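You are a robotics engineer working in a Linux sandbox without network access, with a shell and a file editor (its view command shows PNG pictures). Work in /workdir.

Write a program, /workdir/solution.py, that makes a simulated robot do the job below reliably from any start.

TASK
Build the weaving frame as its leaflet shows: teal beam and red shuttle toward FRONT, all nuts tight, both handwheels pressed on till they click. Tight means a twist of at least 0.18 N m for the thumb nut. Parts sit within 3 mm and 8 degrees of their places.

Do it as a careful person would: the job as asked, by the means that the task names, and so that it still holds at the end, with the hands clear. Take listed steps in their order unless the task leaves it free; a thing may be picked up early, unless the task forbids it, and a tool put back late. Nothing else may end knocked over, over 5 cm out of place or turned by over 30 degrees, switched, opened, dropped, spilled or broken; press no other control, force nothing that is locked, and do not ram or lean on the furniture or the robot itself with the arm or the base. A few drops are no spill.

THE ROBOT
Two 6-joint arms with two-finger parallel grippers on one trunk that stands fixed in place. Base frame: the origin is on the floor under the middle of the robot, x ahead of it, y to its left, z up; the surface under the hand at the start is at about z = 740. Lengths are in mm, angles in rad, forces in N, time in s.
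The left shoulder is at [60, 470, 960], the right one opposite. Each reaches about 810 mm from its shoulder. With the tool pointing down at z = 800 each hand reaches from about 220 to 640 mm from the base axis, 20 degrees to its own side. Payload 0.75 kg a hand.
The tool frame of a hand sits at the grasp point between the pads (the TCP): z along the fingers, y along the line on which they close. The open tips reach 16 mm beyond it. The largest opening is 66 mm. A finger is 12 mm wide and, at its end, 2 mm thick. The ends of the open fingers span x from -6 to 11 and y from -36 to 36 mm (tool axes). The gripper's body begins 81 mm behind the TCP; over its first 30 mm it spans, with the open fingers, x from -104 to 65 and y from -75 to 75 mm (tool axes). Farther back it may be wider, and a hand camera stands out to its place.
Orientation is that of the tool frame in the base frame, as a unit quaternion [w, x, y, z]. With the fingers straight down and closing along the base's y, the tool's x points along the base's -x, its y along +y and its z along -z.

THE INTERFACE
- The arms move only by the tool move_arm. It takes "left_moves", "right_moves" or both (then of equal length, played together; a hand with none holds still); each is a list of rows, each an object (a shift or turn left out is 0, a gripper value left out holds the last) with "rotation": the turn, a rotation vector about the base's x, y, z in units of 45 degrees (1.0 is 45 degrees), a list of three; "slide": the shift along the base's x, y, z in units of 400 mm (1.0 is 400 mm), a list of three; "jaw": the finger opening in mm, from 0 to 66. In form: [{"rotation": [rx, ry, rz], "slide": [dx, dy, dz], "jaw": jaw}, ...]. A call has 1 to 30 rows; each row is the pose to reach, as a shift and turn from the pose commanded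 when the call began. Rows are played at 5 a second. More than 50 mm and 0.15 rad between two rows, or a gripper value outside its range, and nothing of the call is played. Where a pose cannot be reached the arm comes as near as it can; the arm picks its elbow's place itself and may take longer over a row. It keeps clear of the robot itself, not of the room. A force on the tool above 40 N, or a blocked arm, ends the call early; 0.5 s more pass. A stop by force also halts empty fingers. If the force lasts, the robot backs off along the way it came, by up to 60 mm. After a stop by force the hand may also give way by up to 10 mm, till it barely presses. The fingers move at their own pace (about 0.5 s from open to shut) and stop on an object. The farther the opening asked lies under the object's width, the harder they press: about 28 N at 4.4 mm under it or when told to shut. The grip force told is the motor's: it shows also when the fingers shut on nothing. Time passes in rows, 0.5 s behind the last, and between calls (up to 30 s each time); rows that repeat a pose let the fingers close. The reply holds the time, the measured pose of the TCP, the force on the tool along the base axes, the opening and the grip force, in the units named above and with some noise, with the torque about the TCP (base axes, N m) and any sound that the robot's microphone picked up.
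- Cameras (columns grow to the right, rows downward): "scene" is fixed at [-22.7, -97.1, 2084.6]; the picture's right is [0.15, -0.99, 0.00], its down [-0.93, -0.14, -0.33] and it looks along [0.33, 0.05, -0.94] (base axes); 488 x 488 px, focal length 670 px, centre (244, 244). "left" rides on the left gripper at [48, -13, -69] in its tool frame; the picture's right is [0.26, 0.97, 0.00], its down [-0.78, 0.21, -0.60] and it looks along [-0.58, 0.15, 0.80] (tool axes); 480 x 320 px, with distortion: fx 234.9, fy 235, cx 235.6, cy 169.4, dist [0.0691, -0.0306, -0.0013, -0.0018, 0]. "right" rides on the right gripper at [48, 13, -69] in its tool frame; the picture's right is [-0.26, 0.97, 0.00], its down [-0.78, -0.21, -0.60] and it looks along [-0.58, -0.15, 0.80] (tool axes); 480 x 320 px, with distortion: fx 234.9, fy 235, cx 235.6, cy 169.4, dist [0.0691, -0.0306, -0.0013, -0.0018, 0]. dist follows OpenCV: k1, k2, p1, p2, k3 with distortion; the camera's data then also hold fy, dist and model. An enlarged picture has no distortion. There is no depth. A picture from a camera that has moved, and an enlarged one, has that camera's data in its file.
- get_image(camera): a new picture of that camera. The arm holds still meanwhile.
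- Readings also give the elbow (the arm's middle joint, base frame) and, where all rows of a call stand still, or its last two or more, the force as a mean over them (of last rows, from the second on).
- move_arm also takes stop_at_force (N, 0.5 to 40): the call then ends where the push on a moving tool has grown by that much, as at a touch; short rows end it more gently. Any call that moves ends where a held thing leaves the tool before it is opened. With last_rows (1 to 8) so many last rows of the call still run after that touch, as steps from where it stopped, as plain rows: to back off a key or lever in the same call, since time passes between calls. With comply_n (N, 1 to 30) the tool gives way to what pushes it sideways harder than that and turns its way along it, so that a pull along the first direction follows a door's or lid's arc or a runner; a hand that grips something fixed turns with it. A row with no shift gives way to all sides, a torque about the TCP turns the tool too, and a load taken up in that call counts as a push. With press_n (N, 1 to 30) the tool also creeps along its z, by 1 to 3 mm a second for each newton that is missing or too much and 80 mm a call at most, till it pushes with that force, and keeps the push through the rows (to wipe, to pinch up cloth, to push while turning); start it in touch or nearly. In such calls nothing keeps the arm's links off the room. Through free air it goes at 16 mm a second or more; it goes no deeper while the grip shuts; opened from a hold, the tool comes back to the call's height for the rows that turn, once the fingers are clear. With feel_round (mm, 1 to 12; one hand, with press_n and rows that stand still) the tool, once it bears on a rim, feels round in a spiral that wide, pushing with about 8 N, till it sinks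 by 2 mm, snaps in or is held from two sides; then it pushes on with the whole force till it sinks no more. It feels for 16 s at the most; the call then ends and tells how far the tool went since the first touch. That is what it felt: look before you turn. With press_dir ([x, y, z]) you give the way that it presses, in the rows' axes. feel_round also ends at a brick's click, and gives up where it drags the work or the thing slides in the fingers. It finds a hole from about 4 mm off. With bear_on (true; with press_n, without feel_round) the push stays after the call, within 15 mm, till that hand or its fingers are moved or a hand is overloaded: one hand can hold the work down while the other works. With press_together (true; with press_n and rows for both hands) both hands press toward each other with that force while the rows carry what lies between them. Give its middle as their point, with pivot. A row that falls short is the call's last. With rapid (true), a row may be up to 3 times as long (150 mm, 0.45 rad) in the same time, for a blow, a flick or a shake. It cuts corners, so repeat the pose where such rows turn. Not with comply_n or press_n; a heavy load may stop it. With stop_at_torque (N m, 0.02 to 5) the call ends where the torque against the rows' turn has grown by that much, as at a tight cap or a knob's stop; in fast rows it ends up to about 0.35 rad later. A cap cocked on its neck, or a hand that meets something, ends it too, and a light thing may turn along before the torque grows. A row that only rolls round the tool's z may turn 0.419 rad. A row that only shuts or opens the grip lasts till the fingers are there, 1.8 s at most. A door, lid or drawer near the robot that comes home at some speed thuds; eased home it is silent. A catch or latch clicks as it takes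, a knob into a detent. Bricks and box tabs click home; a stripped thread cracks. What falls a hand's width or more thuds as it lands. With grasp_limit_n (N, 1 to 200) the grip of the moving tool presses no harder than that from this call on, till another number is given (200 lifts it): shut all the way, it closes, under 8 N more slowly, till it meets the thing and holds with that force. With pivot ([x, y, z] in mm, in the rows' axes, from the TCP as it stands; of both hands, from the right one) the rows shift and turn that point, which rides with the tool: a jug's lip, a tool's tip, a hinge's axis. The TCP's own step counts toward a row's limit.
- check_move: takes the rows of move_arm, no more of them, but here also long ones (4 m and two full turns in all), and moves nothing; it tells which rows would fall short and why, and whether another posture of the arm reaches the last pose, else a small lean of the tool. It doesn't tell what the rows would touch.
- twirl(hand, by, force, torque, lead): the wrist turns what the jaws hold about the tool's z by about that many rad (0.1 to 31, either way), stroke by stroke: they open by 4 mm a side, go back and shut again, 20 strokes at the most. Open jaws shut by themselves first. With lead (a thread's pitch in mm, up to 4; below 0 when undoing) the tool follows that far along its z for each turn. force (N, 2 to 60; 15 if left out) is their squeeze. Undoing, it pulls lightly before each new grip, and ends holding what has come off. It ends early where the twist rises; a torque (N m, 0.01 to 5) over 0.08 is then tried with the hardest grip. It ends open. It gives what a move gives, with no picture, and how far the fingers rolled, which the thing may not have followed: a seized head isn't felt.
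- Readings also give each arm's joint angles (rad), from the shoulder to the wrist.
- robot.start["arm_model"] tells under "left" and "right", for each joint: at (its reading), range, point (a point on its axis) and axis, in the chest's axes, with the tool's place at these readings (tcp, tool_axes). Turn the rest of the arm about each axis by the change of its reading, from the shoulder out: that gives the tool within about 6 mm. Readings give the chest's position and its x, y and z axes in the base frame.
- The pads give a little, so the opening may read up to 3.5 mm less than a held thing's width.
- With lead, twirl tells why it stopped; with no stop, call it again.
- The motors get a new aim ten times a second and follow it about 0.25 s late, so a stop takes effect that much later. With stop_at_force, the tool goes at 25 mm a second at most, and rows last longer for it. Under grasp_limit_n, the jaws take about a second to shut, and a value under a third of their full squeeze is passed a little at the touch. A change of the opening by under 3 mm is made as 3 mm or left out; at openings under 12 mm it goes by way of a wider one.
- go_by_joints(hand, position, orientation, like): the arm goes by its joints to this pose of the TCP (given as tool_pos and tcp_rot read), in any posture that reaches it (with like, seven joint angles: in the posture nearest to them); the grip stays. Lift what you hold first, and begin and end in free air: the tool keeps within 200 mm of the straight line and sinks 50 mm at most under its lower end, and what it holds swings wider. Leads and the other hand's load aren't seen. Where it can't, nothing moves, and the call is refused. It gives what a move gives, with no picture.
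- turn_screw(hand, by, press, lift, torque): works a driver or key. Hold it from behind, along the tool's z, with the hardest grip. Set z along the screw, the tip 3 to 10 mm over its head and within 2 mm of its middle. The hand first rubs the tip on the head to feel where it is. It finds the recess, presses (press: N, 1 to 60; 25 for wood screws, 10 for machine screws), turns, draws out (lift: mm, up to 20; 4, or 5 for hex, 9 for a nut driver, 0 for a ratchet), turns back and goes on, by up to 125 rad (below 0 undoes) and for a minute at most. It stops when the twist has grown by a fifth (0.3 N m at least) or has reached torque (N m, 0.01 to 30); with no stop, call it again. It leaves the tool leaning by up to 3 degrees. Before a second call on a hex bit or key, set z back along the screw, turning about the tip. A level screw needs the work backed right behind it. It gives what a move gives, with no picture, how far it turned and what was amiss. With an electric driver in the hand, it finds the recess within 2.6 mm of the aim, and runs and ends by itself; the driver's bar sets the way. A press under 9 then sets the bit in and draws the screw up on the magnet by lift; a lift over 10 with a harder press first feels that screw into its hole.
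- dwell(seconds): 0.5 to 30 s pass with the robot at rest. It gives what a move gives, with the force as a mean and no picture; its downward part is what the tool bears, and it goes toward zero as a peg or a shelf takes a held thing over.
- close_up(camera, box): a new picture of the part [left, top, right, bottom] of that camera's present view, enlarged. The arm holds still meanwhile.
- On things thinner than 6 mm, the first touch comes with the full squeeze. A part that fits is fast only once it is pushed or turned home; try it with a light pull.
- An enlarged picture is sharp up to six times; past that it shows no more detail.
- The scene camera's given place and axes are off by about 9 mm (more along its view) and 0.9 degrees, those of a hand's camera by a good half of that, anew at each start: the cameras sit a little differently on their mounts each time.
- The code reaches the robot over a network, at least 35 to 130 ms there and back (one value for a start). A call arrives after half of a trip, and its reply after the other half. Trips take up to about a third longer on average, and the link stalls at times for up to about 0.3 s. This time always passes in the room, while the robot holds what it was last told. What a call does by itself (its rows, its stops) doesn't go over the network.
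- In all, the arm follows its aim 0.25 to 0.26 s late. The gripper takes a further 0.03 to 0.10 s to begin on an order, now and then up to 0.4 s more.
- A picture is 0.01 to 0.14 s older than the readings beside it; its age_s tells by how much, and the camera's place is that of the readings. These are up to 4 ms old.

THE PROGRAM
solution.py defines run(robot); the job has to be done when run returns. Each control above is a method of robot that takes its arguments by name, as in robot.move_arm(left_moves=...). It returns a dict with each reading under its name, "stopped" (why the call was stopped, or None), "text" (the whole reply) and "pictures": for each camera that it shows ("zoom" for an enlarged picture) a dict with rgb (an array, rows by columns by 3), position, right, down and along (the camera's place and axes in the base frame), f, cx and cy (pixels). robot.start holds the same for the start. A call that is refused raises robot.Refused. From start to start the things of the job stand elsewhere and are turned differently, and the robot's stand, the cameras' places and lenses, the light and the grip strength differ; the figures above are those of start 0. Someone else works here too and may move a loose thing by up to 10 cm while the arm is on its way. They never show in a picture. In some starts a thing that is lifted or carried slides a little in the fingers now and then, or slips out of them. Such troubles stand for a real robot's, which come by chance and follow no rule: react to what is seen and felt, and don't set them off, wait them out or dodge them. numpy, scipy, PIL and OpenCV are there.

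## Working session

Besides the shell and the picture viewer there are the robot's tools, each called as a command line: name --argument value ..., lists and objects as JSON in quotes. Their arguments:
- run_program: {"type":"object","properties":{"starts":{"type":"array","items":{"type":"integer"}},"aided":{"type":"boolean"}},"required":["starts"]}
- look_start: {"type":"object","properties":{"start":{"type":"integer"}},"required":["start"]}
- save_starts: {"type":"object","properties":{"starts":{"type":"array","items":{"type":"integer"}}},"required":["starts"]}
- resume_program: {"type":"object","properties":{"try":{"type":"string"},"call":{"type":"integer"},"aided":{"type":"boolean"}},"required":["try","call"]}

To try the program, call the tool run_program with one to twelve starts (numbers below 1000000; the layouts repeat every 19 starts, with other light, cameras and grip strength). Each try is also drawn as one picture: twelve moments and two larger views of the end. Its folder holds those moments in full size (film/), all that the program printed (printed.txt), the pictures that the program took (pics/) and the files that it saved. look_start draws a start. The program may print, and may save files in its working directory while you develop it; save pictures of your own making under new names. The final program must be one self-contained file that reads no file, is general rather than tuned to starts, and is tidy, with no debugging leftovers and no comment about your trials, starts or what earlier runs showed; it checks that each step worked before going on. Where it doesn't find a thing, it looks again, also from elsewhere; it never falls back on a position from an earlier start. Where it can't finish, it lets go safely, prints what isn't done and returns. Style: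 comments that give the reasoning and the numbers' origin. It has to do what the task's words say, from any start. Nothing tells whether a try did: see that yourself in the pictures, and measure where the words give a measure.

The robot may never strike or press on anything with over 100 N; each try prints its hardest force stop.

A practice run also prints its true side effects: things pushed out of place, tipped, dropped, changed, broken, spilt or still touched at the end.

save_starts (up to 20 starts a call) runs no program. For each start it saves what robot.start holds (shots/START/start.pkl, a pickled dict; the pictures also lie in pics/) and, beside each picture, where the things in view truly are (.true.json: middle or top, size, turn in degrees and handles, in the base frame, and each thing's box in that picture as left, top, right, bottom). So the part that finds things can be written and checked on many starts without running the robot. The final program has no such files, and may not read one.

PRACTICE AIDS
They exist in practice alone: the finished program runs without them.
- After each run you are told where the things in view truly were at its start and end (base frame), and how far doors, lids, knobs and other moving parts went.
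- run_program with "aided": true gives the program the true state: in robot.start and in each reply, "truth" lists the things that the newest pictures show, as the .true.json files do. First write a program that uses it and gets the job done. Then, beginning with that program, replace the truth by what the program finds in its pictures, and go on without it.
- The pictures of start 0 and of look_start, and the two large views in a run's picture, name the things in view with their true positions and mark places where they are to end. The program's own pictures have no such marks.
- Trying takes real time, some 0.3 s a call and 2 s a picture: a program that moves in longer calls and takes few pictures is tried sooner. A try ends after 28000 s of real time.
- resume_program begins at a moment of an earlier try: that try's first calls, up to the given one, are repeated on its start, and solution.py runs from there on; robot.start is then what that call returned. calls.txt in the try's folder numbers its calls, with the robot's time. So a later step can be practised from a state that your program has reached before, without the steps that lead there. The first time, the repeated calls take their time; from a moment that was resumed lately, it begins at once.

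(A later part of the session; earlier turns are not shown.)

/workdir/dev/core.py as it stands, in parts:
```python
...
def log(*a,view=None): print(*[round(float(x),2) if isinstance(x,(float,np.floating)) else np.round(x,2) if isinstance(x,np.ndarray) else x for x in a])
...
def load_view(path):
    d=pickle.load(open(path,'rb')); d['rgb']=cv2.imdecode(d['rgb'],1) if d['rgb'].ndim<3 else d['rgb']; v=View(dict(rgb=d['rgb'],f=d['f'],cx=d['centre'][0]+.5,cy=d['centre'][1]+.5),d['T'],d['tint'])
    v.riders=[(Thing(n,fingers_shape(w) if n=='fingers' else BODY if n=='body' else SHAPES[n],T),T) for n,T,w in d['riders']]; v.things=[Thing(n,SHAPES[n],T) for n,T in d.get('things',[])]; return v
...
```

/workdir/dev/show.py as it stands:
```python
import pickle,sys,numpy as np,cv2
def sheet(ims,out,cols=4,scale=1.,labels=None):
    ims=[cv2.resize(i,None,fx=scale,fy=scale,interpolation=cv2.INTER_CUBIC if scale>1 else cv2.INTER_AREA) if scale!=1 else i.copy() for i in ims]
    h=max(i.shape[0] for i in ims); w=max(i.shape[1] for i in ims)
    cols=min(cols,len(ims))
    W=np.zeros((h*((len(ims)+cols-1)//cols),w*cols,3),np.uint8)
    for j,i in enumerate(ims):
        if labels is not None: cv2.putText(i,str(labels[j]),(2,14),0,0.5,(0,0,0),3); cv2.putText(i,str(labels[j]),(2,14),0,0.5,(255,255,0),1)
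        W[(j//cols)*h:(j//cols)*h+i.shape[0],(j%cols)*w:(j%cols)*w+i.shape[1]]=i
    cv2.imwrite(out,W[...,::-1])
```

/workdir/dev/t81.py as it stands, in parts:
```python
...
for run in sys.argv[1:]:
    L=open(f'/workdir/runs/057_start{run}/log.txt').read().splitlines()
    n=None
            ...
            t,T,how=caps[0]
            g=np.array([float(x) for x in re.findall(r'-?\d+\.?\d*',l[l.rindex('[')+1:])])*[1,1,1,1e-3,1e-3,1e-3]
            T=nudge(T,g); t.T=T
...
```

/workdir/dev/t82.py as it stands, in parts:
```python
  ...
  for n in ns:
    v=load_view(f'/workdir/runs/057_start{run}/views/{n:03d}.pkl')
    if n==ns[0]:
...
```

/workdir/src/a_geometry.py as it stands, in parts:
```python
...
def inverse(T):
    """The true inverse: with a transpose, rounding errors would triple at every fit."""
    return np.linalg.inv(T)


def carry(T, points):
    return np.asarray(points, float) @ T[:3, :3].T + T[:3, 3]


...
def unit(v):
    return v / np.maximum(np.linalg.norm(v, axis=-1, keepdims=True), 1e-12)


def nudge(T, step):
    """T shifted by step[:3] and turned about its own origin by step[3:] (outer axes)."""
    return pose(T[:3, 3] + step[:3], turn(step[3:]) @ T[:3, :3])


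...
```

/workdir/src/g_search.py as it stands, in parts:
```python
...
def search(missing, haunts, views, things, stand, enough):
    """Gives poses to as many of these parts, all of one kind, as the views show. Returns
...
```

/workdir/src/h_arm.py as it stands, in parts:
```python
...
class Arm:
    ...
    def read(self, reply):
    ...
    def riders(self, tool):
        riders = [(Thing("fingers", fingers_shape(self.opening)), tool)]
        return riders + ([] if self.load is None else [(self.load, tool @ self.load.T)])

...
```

View /workdir/pics/a.png

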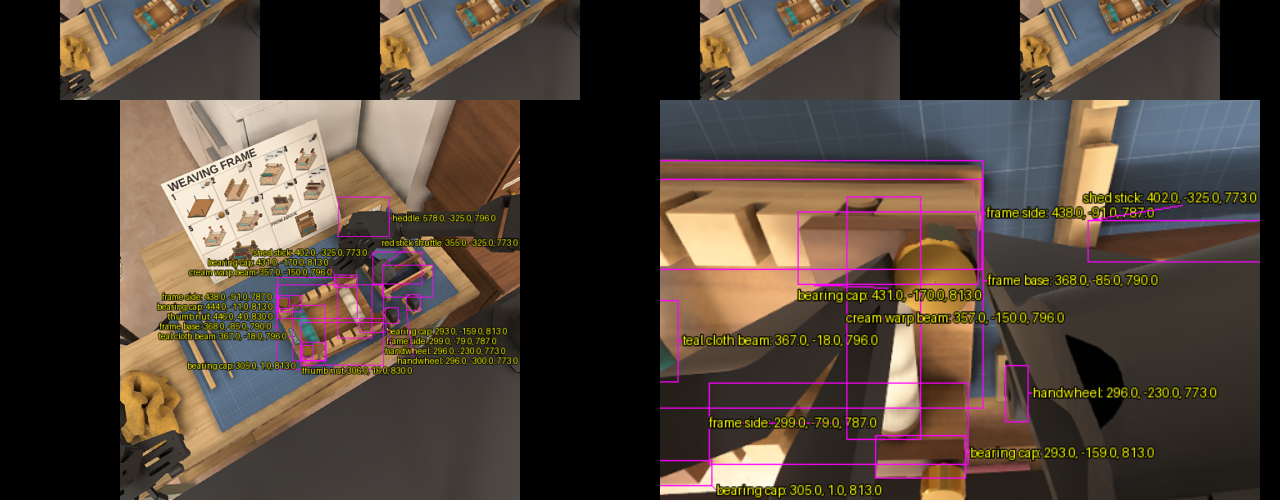

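```bash
cd /workdir/dev; cat > t83.py <<'E'
from core import *
def vec(l): return np.array([float(x) for x in re.findall(r'-?\d+\.?\d*',l[l.rindex('[')+1:])])*[1,1,1,1e-3,1e-3,1e-3]
for run in sys.argv[1:]:
    L=open(f'/workdir/runs/057_start{run}/log.txt').read().splitlines()
    seq=[]
    for k,l in enumerate(L):
        m=re.search(r'#(\d+) look (\w+)',l)
        if m: n=int(m.group(1)); arm=m.group(2); gb=np.zeros(6)
        if 'measure base' in l: gb=vec(l)
        if 'measure nut' in l: gn=vec(l); last=(n,gb,gn)
        if 'MOVE nut' in l: seq=[]
        m=re.search(r'stroke (\S+) (\S+) (\w+)',l)
        if m and seq is not None:
            seq.append((last,float(m.group(1)),float(m.group(2))))
            if m.group(3)=='True':
                truth=np.cumsum([(r+2.7)/6.283 for _,_,r in seq][::-1])[::-1]; A=[];B=[];C=[]
                for ((n,gb,gn),h,r),z in zip(seq,truth):
                    v=load_view(f'/workdir/runs/057_start{run}/views/{n:03d}.pkl')
                    base=[t for t in v.things if t.name=='base'][0].T; base2=nudge(base,gb)
                    nut=min([t for t in v.things if t.name=='nut'],key=lambda t:np.linalg.norm(t.middle-v.riders[0][1][:3,3])).T
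                    nut=nudge(base2@inverse(base)@nut,gn); top=carry(inverse(base2)@nut,(0,0,17)); cam=carry(inverse(base2),v.T[:3,3])
                    off=top-np.array([np.sign(top[0])*95,np.sign(top[1])*70,90]); s=unit(top-cam)
                    t=-(off[:2]@s[:2])/(s[:2]@s[:2]); o=off+t*s
                    A.append(off[2]-z); B.append(o[2]-z); C.append(np.linalg.norm(o[:2]))
                print(run,arm[0],len(seq),'size %.1f±%.1f'%(np.mean(A),np.std(A)),'axis %.1f±%.1f'%(np.mean(B),np.std(B)),'aside %.1f'%np.mean(C),'start %.1f'%truth[0])
                seq=None
E
python t83.py 61 63 65 66 67 69 73 74 75
```

```text
61 l 7 size 0.2±0.1 axis 0.4±0.1 aside 0.3 start 5.3
61 r 7 size -0.3±0.2 axis 0.6±0.0 aside 0.3 start 5.2
61 r 7 size 0.5±0.2 axis 0.0±0.1 aside 0.1 start 5.2
61 l 7 size -0.0±0.1 axis -0.5±0.0 aside 0.1 start 5.2
63 l 7 size -0.2±0.1 axis -0.3±0.2 aside 0.3 start 5.3
63 l 7 size 0.1±0.1 axis -0.4±0.1 aside 0.1 start 5.3
63 r 7 size -0.4±0.4 axis 0.3±0.2 aside 0.1 start 5.2
63 r 7 size -0.4±0.3 axis -1.6±0.4 aside 0.4 start 5.4
65 l 7 size -0.3±0.1 axis 1.3±0.1 aside 0.5 start 5.3
65 r 7 size 0.2±0.2 axis 0.4±0.3 aside 0.4 start 5.3
65 l 7 size 0.3±0.3 axis 1.3±0.1 aside 0.8 start 5.3
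65 l 7 size -0.0±0.2 axis -0.5±0.1 aside 0.7 start 5.4
66 l 7 size -0.3±0.2 axis 0.2±0.1 aside 0.2 start 5.2
66 l 7 size -0.6±0.2 axis -0.0±0.2 aside 0.8 start 5.3
66 r 7 size 0.5±0.3 axis 0.3±0.1 aside 0.7 start 5.3
66 r 7 size 0.3±0.0 axis -1.1±0.2 aside 0.7 start 5.3
67 l 7 size -1.1±0.1 axis 0.0±0.1 aside 0.3 start 5.2
67 l 7 size -1.2±0.2 axis 0.2±0.2 aside 0.3 start 5.2
67 r 7 size 0.5±0.2 axis 0.6±0.1 aside 0.1 start 5.3
67 r 7 size 3.5±0.5 axis -2.0±0.2 aside 0.5 start 5.2
69 l 7 size 0.4±0.2 axis -0.4±0.3 aside 0.2 start 5.2
69 l 7 size 0.3±0.2 axis 0.5±0.2 aside 0.2 start 5.3
69 r 7 size 0.3±0.0 axis -0.3±0.2 aside 0.3 start 5.3
69 l 7 size 0.2±0.1 axis -0.5±0.1 aside 0.2 start 5.3
73 l 7 size 0.5±0.3 axis -0.0±0.3 aside 0.4 start 5.3
73 l 7 size 0.6±0.1 axis 0.7±0.0 aside 0.3 start 5.3
73 l 7 size 0.1±0.2 axis -0.8±0.3 aside 0.1 start 5.2
73 l 7 size -0.0±0.1 axis 0.2±0.2 aside 0.7 start 5.3
74 r 7 size -0.0±0.1 axis -2.3±0.1 aside 0.2 start 5.4
74 l 8 size -1.3±0.3 axis -0.7±0.2 aside 0.7 start 5.8
74 l 7 size 0.4±0.2 axis 0.9±0.1 aside 0.4 start 5.3
74 r 7 size -0.7±0.2 axis -1.7±0.1 aside 0.3 start 5.3
75 l 7 size -0.4±0.1 axis 0.8±0.2 aside 0.2 start 5.3
75 l 7 size 1.0±0.6 axis 2.6±0.7 aside 0.2 start 5.4
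75 r 7 size -0.8±0.1 axis -0.3±0.2 aside 0.1 start 5.2
75 r 7 size 0.7±0.7 axis -0.6±0.2 aside 0.4 start 5.2
```

```bash
cd /workdir; wc src/*.py; cat mk.sh; ls dev | head -150
```

```text
    82    269   2115 src/a_geometry.py
    97    581   4477 src/b_solids.py
   100    679   4921 src/b_things.py
   124    785   5952 src/c_kinematics.py
   293   1998  15133 src/d_edges.py
   228   1501  11823 src/e_locate.py
    96    598   4963 src/f_room.py
   199   1400  10738 src/g_search.py
   329   2225  17634 src/h_arm.py
   199   1339  11173 src/i_bench.py
   266   1897  13874 src/j_grasps.py
   463   3384  26889 src/k_handling.py
   208   1361  11216 src/l_fastening.py
   279   1902  16102 src/m_dragging.py
   254   1334  11983 src/n_job.py
  3217  21253 168993 total
#!/bin/bash
# development build: sources + log helper + an experiment
cd /workdir; cat src/*.py dev/devlog.py $@ > solution.py
all.sh
ba.pkl
ba.py
basic.py
body.pkl
cal011.pkl
cam.py
core.py
devlog.py
diag.py
e1.py
e10.py
e11.py
e12.py
e13.py
e14.py
e15.py
e16.py
e17.py
e18.py
e19.py
e2.py
e20.py
e21.py
e22.py
e23.py
e24.py
e25.py
e26.py
e27.py
e28.py
e3.py
e30.py
e4.py
e40.py
e41.py
e42.py
e5.py
ed.py
full.py
geo0_T.pkl
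grid0.py
grip0.pkl
lg.sh
mounts0.pkl
off.py
plot.py
pshapes.py
replay.py
res.sh
show.py
sim.py
slat.py
src_bak1
src_bak2
src_bak3
stats.py
sv0.pkl
sv23.pkl
sv24.pkl
sv25.pkl
sv26.pkl
sv27.pkl
sv29.pkl
sv31.pkl
sv34.pkl
sv36.pkl
t1.py
t10.py
t11.py
t12.py
t13.py
t14.py
t15.py
t16.py
t17.py
t18.py
t19.py
t2.py
t20.py
t21.py
t22.py
t23.py
t24.py
t25.py
t26.py
t27.py
t28.py
t29.py
t3.py
t30.py
t31.py
t32.py
t33.py
t34.py
t35.py
t36.py
t37.py
t38.py
t39.py
t4.py
t40.py
t41.py
t42.py
t43.py
t44.py
t45.py
t46.py
t47.py
t48.py
t49.py
t5.py
t50.py
t6.py
t60.py
t61.py
t62.py
t7.py
t70.py
t71.py
t72.py
t73.py
t74.py
t75.py
t76.py
t77.py
t78.py
t8.py
t80.py
t81.py
t82.py
t83.py
t9.py
v.py
v5.py
vv.py
x.py
zp.py
zz.py
```

```bash
cd /workdir; cat src/f_room.py src/g_search.py
```

```text
# ======================================================================================
# Keeping clear: a height map of all that stands about, and points that outline a hand.
# ======================================================================================

def skin(solid, spacing):
    """Points all over a convex solid's edges and on lines between its corners."""
    corners = solid.corners
    pairs = solid.ends if len(corners) > 12 else itertools.combinations(corners, 2)
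    points = np.concatenate([np.linspace(a, b, 2 + int(np.linalg.norm(b - a) / spacing))
                             for a, b in pairs])
    points = points[(points @ solid.normals.T - solid.offsets).max(1) > -0.5]
    _, first = np.unique(np.rint(points / (0.6 * spacing)), axis=0, return_index=True)
    return np.r_[corners, points[first]] if len(corners) <= 12 else points[first]


def skin_of(solids, spacing):
    return np.concatenate([skin(solid, spacing) for solid in solids])


# The gripper behind the fingers: rail and motor, an idle camera on a bracket, the camera in
# use (13 mm to either side) and the wrist, in the tool frame.
BODY = Shape([box(both(32), both(75), (-112, -81), "finger"),
              box(both(32), both(40), (-205, -112), "finger"),
              box((-116, -32), both(24), (-145, -95), "finger"),
              box((32, 67), both(32), (-95, -66), "finger")])
BODY_SKIN = skin_of(BODY.solids, 16)
FINGER_SKIN = np.r_[skin(Solid(FINGER, "finger"), 5), skin(Solid(KNUCKLE, "finger"), 10),
                    skin(box(both(20), (4, 30), (-81, -56), "finger"), 14)]
SKINS = {name: skin_of([s for s in shape.solids if s.material != MATERIALS.index("hole")], 8)
         for name, shape in SHAPES.items() if name not in ("mat", "table")}


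def finger_points(*openings):
    return np.concatenate([(FINGER_SKIN + (0, opening / 2, 0)) * (1, side, 1)
                           for opening in openings for side in (-1, 1)])


LEAFLET, PLATE_FRONT = 205.0, 182.0  # x on the mat, and ahead of the robot with 30 mm to spare
CUPBOARD = (-60.0, -470.0)  # the near corner of its tall part, with 30 mm to spare


class Heights:
    """The highest point of anything over each 1.5 mm cell, spread by a few margins."""

    CELL, LOW, SIZE = 1.5, np.array([-330.0, -540.0]), (500, 800)

    def __init__(self, stand, placed):
        """stand: the robot's pose. placed: (shape, pose) pairs."""
        x, y = np.meshgrid(*[low + np.arange(n) * self.CELL
                             for low, n in zip(self.LOW, self.SIZE)], indexing="ij")
        # The leaflet leans back from 30 mm behind the mat; a cloth lies off its left end.
        self.top = np.where(np.abs(y) < 235, np.clip(1.35 * (x - LEAFLET), TABLE_Z, 260), TABLE_Z)
        self.top = np.maximum(self.top, np.clip(y - 430, TABLE_Z, 45)).astype(np.float32)
        # A cupboard stands by the table's right end, and the arms' plate before its front.
        self.top[y < CUPBOARD[1]] = 60
        ahead = (x - stand[0, 3]) * stand[0, 0] + (y - stand[1, 3]) * stand[1, 0]
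        self.top[(y < CUPBOARD[1]) & (x > CUPBOARD[0]) & (ahead > 335)] = 2000
        self.top[ahead < PLATE_FRONT] = 82
        for shape, T in placed:
            for solid in shape.solids:
                self._add(carry(T, solid.corners))
        self.spread = {}

    def _add(self, corners):
        cells = (corners[:, 1::-1] - self.LOW[::-1]) / self.CELL
        low = np.maximum(np.floor(cells.min(0)).astype(int) - 1, 0)
        high = np.maximum(np.ceil(cells.max(0)).astype(int) + 2, 0)
        patch = self.top[low[1]:high[1], low[0]:high[0]]
        if patch.size:
            mask = np.zeros(patch.shape, np.uint8)
            hull = cv2.convexHull(np.rint((cells - low) * 16).astype(np.int32))
            cv2.fillConvexPoly(mask, hull, 1, cv2.LINE_8, 4)
            np.maximum(patch, corners[:, 2].max(), out=patch, where=mask > 0)

    def ceiling(self, margin):
        if margin not in self.spread:
            size = 2 * int(margin / self.CELL) + 1
            disc = cv2.getStructuringElement(cv2.MORPH_ELLIPSE, (size, size))
            self.spread[margin] = cv2.dilate(self.top, disc) + margin / 2
        return self.spread[margin]

    def under(self, points, margin):
        cells = np.rint((points[..., :2] - self.LOW) / self.CELL).astype(int)
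        return self.ceiling(margin)[cells[..., 0].clip(0, self.SIZE[0] - 1),
                                    cells[..., 1].clip(0, self.SIZE[1] - 1)]

    def clear(self, poses, points, margin):
        """Whether the points, riding with each of these poses, stay that far off."""
        clear = np.ones(len(poses), bool)
        # Every fifth point weeds out most poses at a fifth of the cost.
        for some in (points[::5], points):
            T = poses[clear]
            moved = some @ T[:, :3, :3].swapaxes(1, 2) + T[:, None, :3, 3]
            clear[clear] = (moved[..., 2] >= self.under(moved, margin)).all(1)
        return clear

# ======================================================================================
# Searching the pictures for a part: its colour tells where to try, its edges decide.
# ======================================================================================

UPRIGHT, ON_SIDE, ON_OTHER_SIDE, UPSIDE_DOWN = (spin(EX, a * np.pi / 2) for a in (0, 1, -1, 2))
FLAT_DOWN = [UPRIGHT, spin(EY, np.pi / 2), spin(EY, -np.pi / 2)]
# For each kind: how many there are, the colour to look for, and the ways it can lie.
KINDS = {
    "base": (1, "board", [UPRIGHT]),
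    "side": (2, "wood", [UPRIGHT, ON_SIDE]),
    "teal beam": (1, "teal", [UPRIGHT]),
    "cream beam": (1, "cream", [UPRIGHT]),
    "heddle": (1, "wood", FLAT_DOWN[:2]),
    "shuttle": (1, "red", FLAT_DOWN[:2]),
    "shed stick": (1, "walnut", FLAT_DOWN[:2]),
    "wheel": (2, "black", [UPRIGHT, ON_SIDE, ON_OTHER_SIDE]),
    "nut": (4, "brass", [UPRIGHT, UPSIDE_DOWN, ON_SIDE]),
    "cap": (4, "walnut", [UPRIGHT, ON_SIDE, ON_OTHER_SIDE, UPSIDE_DOWN]),
}
# The places that the mat's rack and cradles have for parts; they are tried first.
HOLDERS = {"shuttle": [(-75, -245, 16.7)], "shed stick": [(-28, -245, 16.6)],
           "teal beam": [(27, -245, 22)], "cream beam": [(93, -245, 22)],
           "heddle": [(148, -245, 12.6)], "wheel": [(-134, -150, 23.4), (-134, -220, 23.4)]}
HALF_TURN = spin(EZ, np.pi)
MAT_TOP = Shape([box(both(MAT_HALF[0] - 6), both(MAT_HALF[1] - 6), (-1, 0), "mat")])


def doubt_of(across, up, tilt, yaw):
    """A pose's covariance from its spreads in mm and degrees."""
    return np.diag(np.array([across, across, up, tilt * DEG, tilt * DEG, yaw * DEG]) ** 2)


def covered(view, stage):
    """The pixels that these things take up, and a little more."""
    mask = np.zeros(view.rgb.shape[:2], np.uint8)
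    for thing, T in stage:
        for solid in thing.shape.solids[thing.name in ("mat", "table"):]:
            corners = carry(T, solid.corners)
            if view.depth(corners).min() < 20:
                corners = carry(T, np.linspace(*solid.ends.swapaxes(0, 1), 30).reshape(-1, 3))
            corners = corners[view.depth(corners) >= 20]
            if len(corners):
                pixels = np.rint(view.project(corners)).astype(np.int32)
                cv2.fillConvexPoly(mask, cv2.convexHull(pixels), 1)
    return cv2.dilate(mask, np.ones((3, 3))) > 0


def looks_like(view, material):
    """For each pixel, from 0 to 1, whether it has that material's colour."""
    k = MATERIALS.index(material)
    rgb = cv2.GaussianBlur(view.rgb, (0, 0), 0.8)
    tone, table = chroma(rgb), CHROMAS[MATERIALS.index("table")]
    off = np.linalg.norm(tone - CHROMAS[k], axis=2) / TONE_SPREAD[k]
    if material == "walnut":  # the table is as dark where it is shaded, but yellower
        off += 6 * ((tone - CHROMAS[k]) @ unit(table - CHROMAS[k]) / 0.27 - 0.15).clip(0)
    # Brightness counts against the mat's: shade takes much away, a gleam adds little.
    light = np.log(rgb.mean(2) + LOG_FLOOR) - BRIGHTNESS[k]
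    if view.blue.mean() > 0.02:
        light -= np.log(np.median(rgb[view.blue].mean(1)) + LOG_FLOOR) - BRIGHTNESS[0]
    off = np.hypot(off, np.maximum(light - 0.25, -0.7 - light).clip(0) / 0.12)
    return (1 / (1 + (off / 2) ** 4) * ~view.blue).astype(np.float32)


def lay(name, T, heights):
    """The part at that place, tipped and lowered till it lies as low as it can."""
    shape = SHAPES[name]
    T, middle = T @ pose(shape.middle), shape.middle
    tips = np.arange(-27, 28, 3) * DEG if name == "cap" else [0]
    trials = np.array([nudge(T, np.r_[0, 0, 0, a, b, 0]) @ pose(-middle)
                       for a, b in itertools.product(tips, repeat=2)])
    points = SKINS[name] @ trials[:, :3, :3].swapaxes(1, 2) + trials[:, None, :3, 3]
    lifts = (heights.under(points, 0.0) - points[..., 2]).max(1)
    tipped = np.linalg.norm(gap(trials, T)[:, 3:], axis=1)
    best = np.argmin(lifts + 4 * tipped)
    return shift(z=lifts[best]) @ trials[best]


def likely_places(name, views, things, heights, count):
    """Poses at which the part would account for colour not accounted for."""
    _, material, rests = KINDS[name]
    shape, cell = SHAPES[name], 3.0
    # The yellow cloth, off the mat's left end, would pass for brass.
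    low, high = (-220.0, -400.0), (220.0, 400.0 if name == "nut" else 460.0)
    votes = []
    for view in views:
        taken = covered(view, view.stage(things))
        # Over the mat, anything that is not blue is worth a try; beside it, all is pale wood.
        over_mat = covered(view, [(Thing("mat's top", MAT_TOP), pose())]) & ~view.blue
        telling = np.where(over_mat | (material not in ("wood", "board")), 2, 1)
        vote = np.maximum(telling * looks_like(view, material) - 1, 1.4 * over_mat - 1)
        votes.append(np.dstack([vote * ~taken, ~taken]))
    coloured = np.concatenate([s.corners for s in shape.solids
                               if s.material == MATERIALS.index(material)])
    places = []
    for rest, ground in itertools.product(rests, (4, TABLE_Z + 2) if name == "cap" else (2,)):
        corners = carry(rest, coloured - shape.middle)
        level = (corners[:, 2].max() + corners[:, 2].min()) / 2 - carry(
            rest, shape.corners - shape.middle)[:, 2].min()
        total = 0
        for view, vote in zip(views, votes):
            laid, seen = from_above(view, level + ground, low, high, cell, vote.astype(np.float32))
            total = total + laid * seen[..., None]
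        evidence = (total[..., 0] / (total[..., 1] + 0.7)).astype(np.float32)
        size = int(np.abs(corners).max() * 1.5 / cell) + 5
        scores, yaws = [], np.arange(0, 180, np.clip(400 / shape.radius, 4, 15)) * DEG
        for yaw in yaws:
            inside = np.zeros((2 * size + 1,) * 2, np.uint8)
            cells = carry(spin(EZ, yaw), corners)[:, 1::-1] / cell + size
            cv2.fillConvexPoly(inside, cv2.convexHull(np.rint(cells).astype(np.int32)), 1)
            around = cv2.dilate(inside, np.ones((9, 9))) - cv2.dilate(inside, np.ones((3, 3)))
            kernel = inside / inside.sum() - 0.5 * around / around.sum()
            scores.append(cv2.filter2D(evidence, -1, kernel.astype(np.float32)))
        best, yaw_at = np.max(scores, 0), yaws[np.argmax(scores, 0)]
        for _ in range(count):
            i, j = np.unravel_index(best.argmax(), best.shape)
            if best[i, j] < 0.3:
                break
            for half in (pose(), HALF_TURN):
                T = flat(*(low + cell * np.array([i, j])), 0, yaw_at[i, j]) @ half @ rest
                places.append(lay(name, T @ pose(-shape.middle), heights))
            cv2.circle(best, (int(j), int(i)), int(min(shape.radius, 35) / cell), -9, -1)
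    return places


def best_views(thing, T, views, things, count):
    """The views that show most of a thing at that pose, the nearer the better."""
    points = carry(T, SKINS[thing.name][::1 + len(SKINS[thing.name]) // 60])
    worth = np.zeros(len(views))
    for k, view in enumerate(views):
        depth = view.depth(points)
        inside = view.holds(view.project(points), 3) & (depth > 20)
        if inside.any():
            stage = [(t, P) for t, P in view.stage(things) if t is not thing]
            met = cast(stage, view.T[:3, 3], view.rays(view.project(points[inside])))[0]
            worth[k] = (met > depth[inside] - 3).sum() / len(points) / np.median(depth[inside])
    return [views[k] for k in np.argsort(-worth)[:count] if worth[k] > 0.25 * worth.max()]


def try_at(thing, T, views, things, rough=1.0, riders=()):
    """Fits a part from a rough pose, with the (thing, pose on it) pairs that ride on it.
    Returns how well the edges show, and the pose."""
    views = best_views(thing, T, views, things, 4)
    if not views:
        return 0.0, T
    loose = thing.name == "cap"
    spread = doubt_of(5 * rough, 4 if loose else 1.5, 12 if loose else 1.5, 8 * rough)
    turns = np.linspace(-1, 1, 7) * rough * 8 / thing.shape.radius
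    middle = carry(T, thing.shape.middle) - T[:3, 3]
    search = np.array([np.r_[(x, y, 0) - np.cross(EZ * yaw, middle), 0, 0, yaw] for x, y, yaw in
                       itertools.product(*[np.linspace(-8, 8, 9) * rough] * 2, turns)])
    group, poses = zip((thing, T), *[(rider, T @ on) for rider, on in riders])
    poses, _, merit = fit(group, views, things, spread, (10 * rough, 4.0, 2.5, 1.5), poses, search)
    return merit, poses[0]


ENOUGH = 0.5  # the agreement from which a part counts as seen; wrong poses reach about 0.4
SURE = 0.75  # from here on, a fit needs no second thoughts


def overlaps(thing, other):
    """Whether a good part of one thing would lie inside the other."""
    points = carry(inverse(other.T) @ thing.T, 0.7 * SKINS[thing.name] + 0.3 * thing.shape.middle)
    inside = [(points @ solid.normals.T < solid.offsets).all(1) for solid in other.shape.solids]
    return np.any(inside, 0).mean() > 0.3


def search(missing, haunts, views, things, stand, enough):
    """Gives poses to as many of these parts, all of one kind, as the views show. Returns
    the places where something like them shows, but not well enough."""
    name, found, hints = missing[0].name, [], []
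    probe = Thing(name, SHAPES[name])
    for rough in (0, 1, 2):
        known = [t for t in things if t not in missing] + found
        if rough:
            heights = Heights(stand, [(t.shape, t.T) for t in known if t.holder is None])
            places = likely_places(name, views, known, heights, len(missing) - len(found) + rough)
        else:
            places = haunts
        tries = [try_at(probe, T, views, known, max(rough, 1)) for T in places]
        # A second go, from where the first ended, catches parts that were only half met.
        # Along a side, the slots repeat, and its colour leaves open by how many it is off.
        slips = (-60, -45, -30, -15, 0, 15, 30, 45, 60) if name == "side" else (0,)
        tries += [try_at(probe, T @ shift(slip), views, known)
                  for merit, T in tries if 0.3 < merit < SURE for slip in slips]
        for merit, probe.T in sorted(tries, key=lambda pair: -pair[0]):
            if merit < ENOUGH or len(found) == len(missing):
                break
            if any(overlaps(probe, t) for t in known + found if t.name not in ("mat", "table", "base")):
                continue
            if rough and merit < enough:
                hints.append(probe.middle)
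            else:
                found.append(missing[len(found)])
                found[-1].T = probe.T
                log('found', name, merit, probe.middle.round(1), probe.T[:3, 2], round(yaw_of(probe.T) / DEG))  #DEV
        if len(found) == len(missing):
            return []
    return hints
```

```bash
cd /workdir; cat src/i_bench.py
```

```text
# ======================================================================================
# The bench: what is known of the room, getting about in it, and looking at things.
# ======================================================================================

DOWN = spin(EY, np.pi)  # the tool pointing down, its camera on the robot's side
REST = np.array([0.7, -0.62, 2.2, 0.0, 1.56, 0.7])  # folded beside the mat, hand high
MAT_OVER_FLOOR = 749.0  # the table's 740 and the mat's 9; the calibration refines it


class Bench:
    def __init__(self, robot):
        self.robot = robot
        mat = find_mat(robot.start["pictures"]["scene"], MAT_OVER_FLOOR)
        self.arms = [Arm(robot, name, inverse(mat)) for name in ("left", "right")]
        self.arms[0].other, self.arms[1].other = self.arms[::-1]
        self.fixtures = [Thing(name, SHAPES[name], pose()) for name in ("mat", "table")]
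        self.parts = [Thing(name, SHAPES[name]) for name, kind in KINDS.items()
                      for _ in range(kind[0])]
        self.base, self.surveyed = self.parts[0], False

    @property
    def things(self):
        return self.fixtures + [part for part in self.parts if part.T is not None]

    def heights(self, without=(), more=()):
        placed = [(t.shape, t.T) for t in self.things
                  if t.holder is None and t not in without and t.name != "table"]
        if any(part.T is None for part in self.parts):  # then keep over the tallest of them
            placed.append((Shape([box(both(260), both(430), (0, 95), "wood")]), pose()))
        return Heights(self.arms[0].model.stand(), placed + list(more))

    def route(self, arm, goal):
        """Joint knots to the goal that keep clear, by way of raised poses if need be."""
        points, heights = arm.outline(), self.heights()

        def raised(q, lift):
            T = arm.model.tool(q)
            inward = unit((arm.model.stand() @ links(arm.side, q)[0] - T)[:3, 3] * (1, 1, 0))
            poses = np.array([pose(EZ * lift + inward * pull) @ T for pull in (0, 20, 50, 90)])
            able = np.flatnonzero(arm.reaches(poses) > 0)
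            return [arm.model.joints(poses[able[0]])] if lift and len(able) else []

        lifts = sorted(itertools.product((0, 25, 50, 90, 140), repeat=2), key=sum)
        for margin, (first, last) in itertools.product((12.0, 6.0), lifts):
            knots = [arm.q] + raised(arm.q, first) + raised(goal, last) + [goal]
            path = np.concatenate([np.linspace(a, b, 2 + int(np.abs(b - a).max() / 0.015))
                                   for a, b in zip(knots, knots[1:])])
            poses, spare = arm.model.tool(path), arm.spare(path)
            # The ends may be tighter than the way between them, and straight up is always out.
            starting, ending = (np.linalg.norm(gap(poses, T)[:, :3], axis=1) < 2 * margin
                                for T in (poses[0], poses[-1]))
            if (spare.min() >= min(spare[0] - 0.01, max(spare[-1], -0.04) - 0.01, 0)
                    and heights.clear(poses[~starting & ~ending], points, margin).all()
                    and heights.clear(poses[ending | starting & (first == 0)], points, 0.8).all()):
                hands, arms = arm.off_other(poses, points), arm.off_other_arm(path) - 80
                if all(room.min() >= min(room[0] - 3, 2 * margin) for room in (hands, arms)):
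                    return knots[1:]
        raise Trouble(f"no free way for the {arm.name} arm")

    def travel(self, arm, goal, jaw=None, alone=True):
        """Takes an arm to these joint readings through free air. Unless both are to work
        together, the other one first goes to its rest."""
        if alone:
            try:
                self.rest(arm.other)
            except Trouble:  # this one may be in its way
                self.rest(arm)
                self.rest(arm.other)
        knots = self.route(arm, goal)
        arm.bias = pose()
        reply = arm.follow(arm.paced(knots, 36 if arm.load is None else 26), jaw)
        far, turned = size_of(gap(arm.tool, arm.model.tool(goal)))
        if reply["stopped"] or far > 20 or turned > 6:
            log('travel', arm.q - goal)  #DEV
            raise Trouble(f"the {arm.name} arm was held up on its way")

    def rest(self, arm):
        if np.abs(arm.q - REST).max() > 0.1:
            self.travel(arm, REST, alone=False)

    def outlooks(self, arm, target, distance):
        """The joint readings and tool poses that show a point ahead of the fingers, with the
        heading and the two leans of each, and how steeply it looks down."""
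        mount = arm.model.mount()
        spot = carry(mount, unit(np.array([0, -0.36, 1])) * distance)  # clear of the fingers
        out = unit((target - arm.shoulder) * (1, 1, 0))
        choices = np.array(list(itertools.product(
            range(-180, 180, 15), range(-30, 61, 10), range(-30, 31, 15)))) * DEG
        tilts = Rotation.from_rotvec(choices[:, 1:2] * np.cross(out, EZ) + choices[:, 2:] * out)
        poses = hinge(2, choices[:, 0]) @ DOWN
        poses[:, :3, :3] = tilts.as_matrix() @ poses[:, :3, :3]
        poses[:, :3, 3] = target - poses[:, :3, :3] @ spot
        steepness = -unit(target - (poses @ mount)[:, :3, 3])[:, 2]
        good = (arm.reaches(poses) > 0.02) & (steepness > 0.45)
        return arm.model.joints(poses)[good], poses[good], choices[good], steepness[good]

    def viewpoints(self, arm, target, distance, heading=None, lean=(0, 0)):
        """Joint readings that show a point, best first."""
        q, poses, choices, steepness = self.outlooks(arm, target, distance)
        cost = np.linalg.norm(choices[:, 1:] - np.array(lean) * DEG, axis=1) + 3 * (1 - steepness)
        cost += (0.15 * np.abs(q - arm.q).max(1) if heading is None
                 else 0.7 * np.abs(wrap(choices[:, 0] - heading * DEG)))
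        good = np.argsort(cost)[:120]
        return q[good[self.heights().clear(poses[good], arm.outline(), 12.0)]]

    def view_of(self, arm, target, distance, heading=None, lean=(0, 0)):
        """Goes and looks at a point. Returns None if this arm cannot get it in view."""
        for farther in (1.0, 1.25, 1.6):
            goals = self.viewpoints(arm, np.array(target, float), distance * farther, heading, lean)
            if len(goals):
                self.travel(arm, goals[0], WIDEST if arm.load is None else None)
                return arm.look()
        return None

    def calibrate(self, arm):
        """Finds the camera's seat and the arm's errors. Returns views of its half of the mat."""
        side = arm.side
        # The first view takes in a corner of the mat, which tells the bold squares apart.
        self.travel(arm, self.viewpoints(arm, np.array([-120, side * 290.0, 0]), 290, 0)[0])
        shots = []
        for opening in (22.0, 42.0, WIDEST):
            arm.grip(opening)
            shots.append((arm.shoot(), arm.opening))
        arm.model.first_mount, agrees = find_mount(side, shots)
        log('mount', arm.name, gap(nominal_mount(side), arm.model.first_mount) * [1, 1, 1, 1e3, 1e3, 1e3], agrees)  #DEV
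        if not arm.look(shots[-1][0]).placed:
            for distance, heading in ((220, 0), (200, 30), (240, -30), (170, 0)):
                view = self.view_of(arm, (-125, side * 305, 0), distance, side * heading)
                if view is not None and view.placed:
                    break
            else:
                raise Trouble(f"the {arm.name} hand's camera does not make out the mat's grid")
        # Headings and leans differ, so that each joint's error shows.
        views = [self.view_of(arm, (x, side * y, 0), 250, side * heading, (ahead, side * aside))
                 for x, y, heading, ahead, aside in (
                     (-110, 200, 0, 0, 0), (-70, 320, 60, -10, 15), (70, 320, 15, 0, -15),
                     (90, 200, -30, 10, 0), (0, 200, -75, 20, 15), (-120, 50, -30, 10, -15),
                     (60, 30, 0, 20, 0))]
        return [view for view in views if view is not None]

    def unfold(self):
        """From wherever they start, both arms go outward, level or rising, to their rests."""
        paths = [arm.paced(arm.straight(arm.model.tool(REST)), 36) for arm in self.arms]
        count = max(len(path) for path in paths)
        rows = {arm.name + "_moves": arm.rows(arm.aims(np.r_[path, [REST] * count][:count])[0], WIDEST)
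                for arm, path in zip(self.arms, paths)}
        self.arms[0].note(self.robot.move_arm(**rows))

    def nearest_arms(self, point):
        """The arms, the nearer one first; but one with a load comes last."""
        return sorted(self.arms, key=lambda arm: (arm.load is not None, np.linalg.norm(arm.shoulder - point)))

    def look_at(self, point, distance, heading=None):
        for arm in self.nearest_arms(point):
            view = self.view_of(arm, point, distance, heading)
            if view is not None:
                return view
        return None

    def haunts(self, name):
        """The poses at which a part is looked for first."""
        return [pose(place) for place in HOLDERS.get(name, ())]

    def find_all(self, parts, views, near=None):
        """Finds the parts whose places are unknown. While some stay missing, it goes and
        looks at doubtful matches and where the views show least, first round the place where
        they last were. With more views, it is content with weaker matches."""
        spots = np.array(list(itertools.product(range(-180, 181, 30), range(-360, 421, 30), [0.0])))
        wanted = np.ones(len(spots))
        if near is not None:
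            wanted += 8 * (np.linalg.norm((spots - near)[:, :2], axis=1) < 130)
        close = np.linalg.norm(spots[:, None] - spots, axis=2) < 75
        views, counted = list(views), 0
        for round_ in range(18):
            hints = []
            for name in KINDS:
                missing = [part for part in parts if part.name == name and part.T is None]
                if missing and views:
                    hints += search(missing, self.haunts(name), views, self.things, self.arms[0].model.stand(),
                                    max(0.7 - 0.05 * round_, ENOUGH))
            missing = [part.name for part in parts if part.T is None]
            if not missing:
                return
            for view in views[counted:]:
                depth, pixels = view.depth(spots), view.project(spots)
                met = cast(view.stage(self.things), view.T[:3, 3], view.rays(pixels))[0]
                wanted[view.holds(pixels, 15) & (met > depth - 25) & (depth < 380)] *= 0.3
            counted = len(views)
            spot = np.argmax(close @ wanted)
            target = hints[0] if hints and round_ % 2 == 0 else spots[spot]
            wanted[np.linalg.norm(spots - target, axis=1) < 75] *= 0.5
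            view = self.look_at(target, 230, (0, 50, -50)[round_ % 3])
            views += [view] * (view is not None)
        raise Trouble("not to be found: " + ", ".join(missing))

    def survey(self):
        self.find_all(self.parts, [view for arm in self.arms for view in self.calibrate(arm)])
        self.surveyed = True
```

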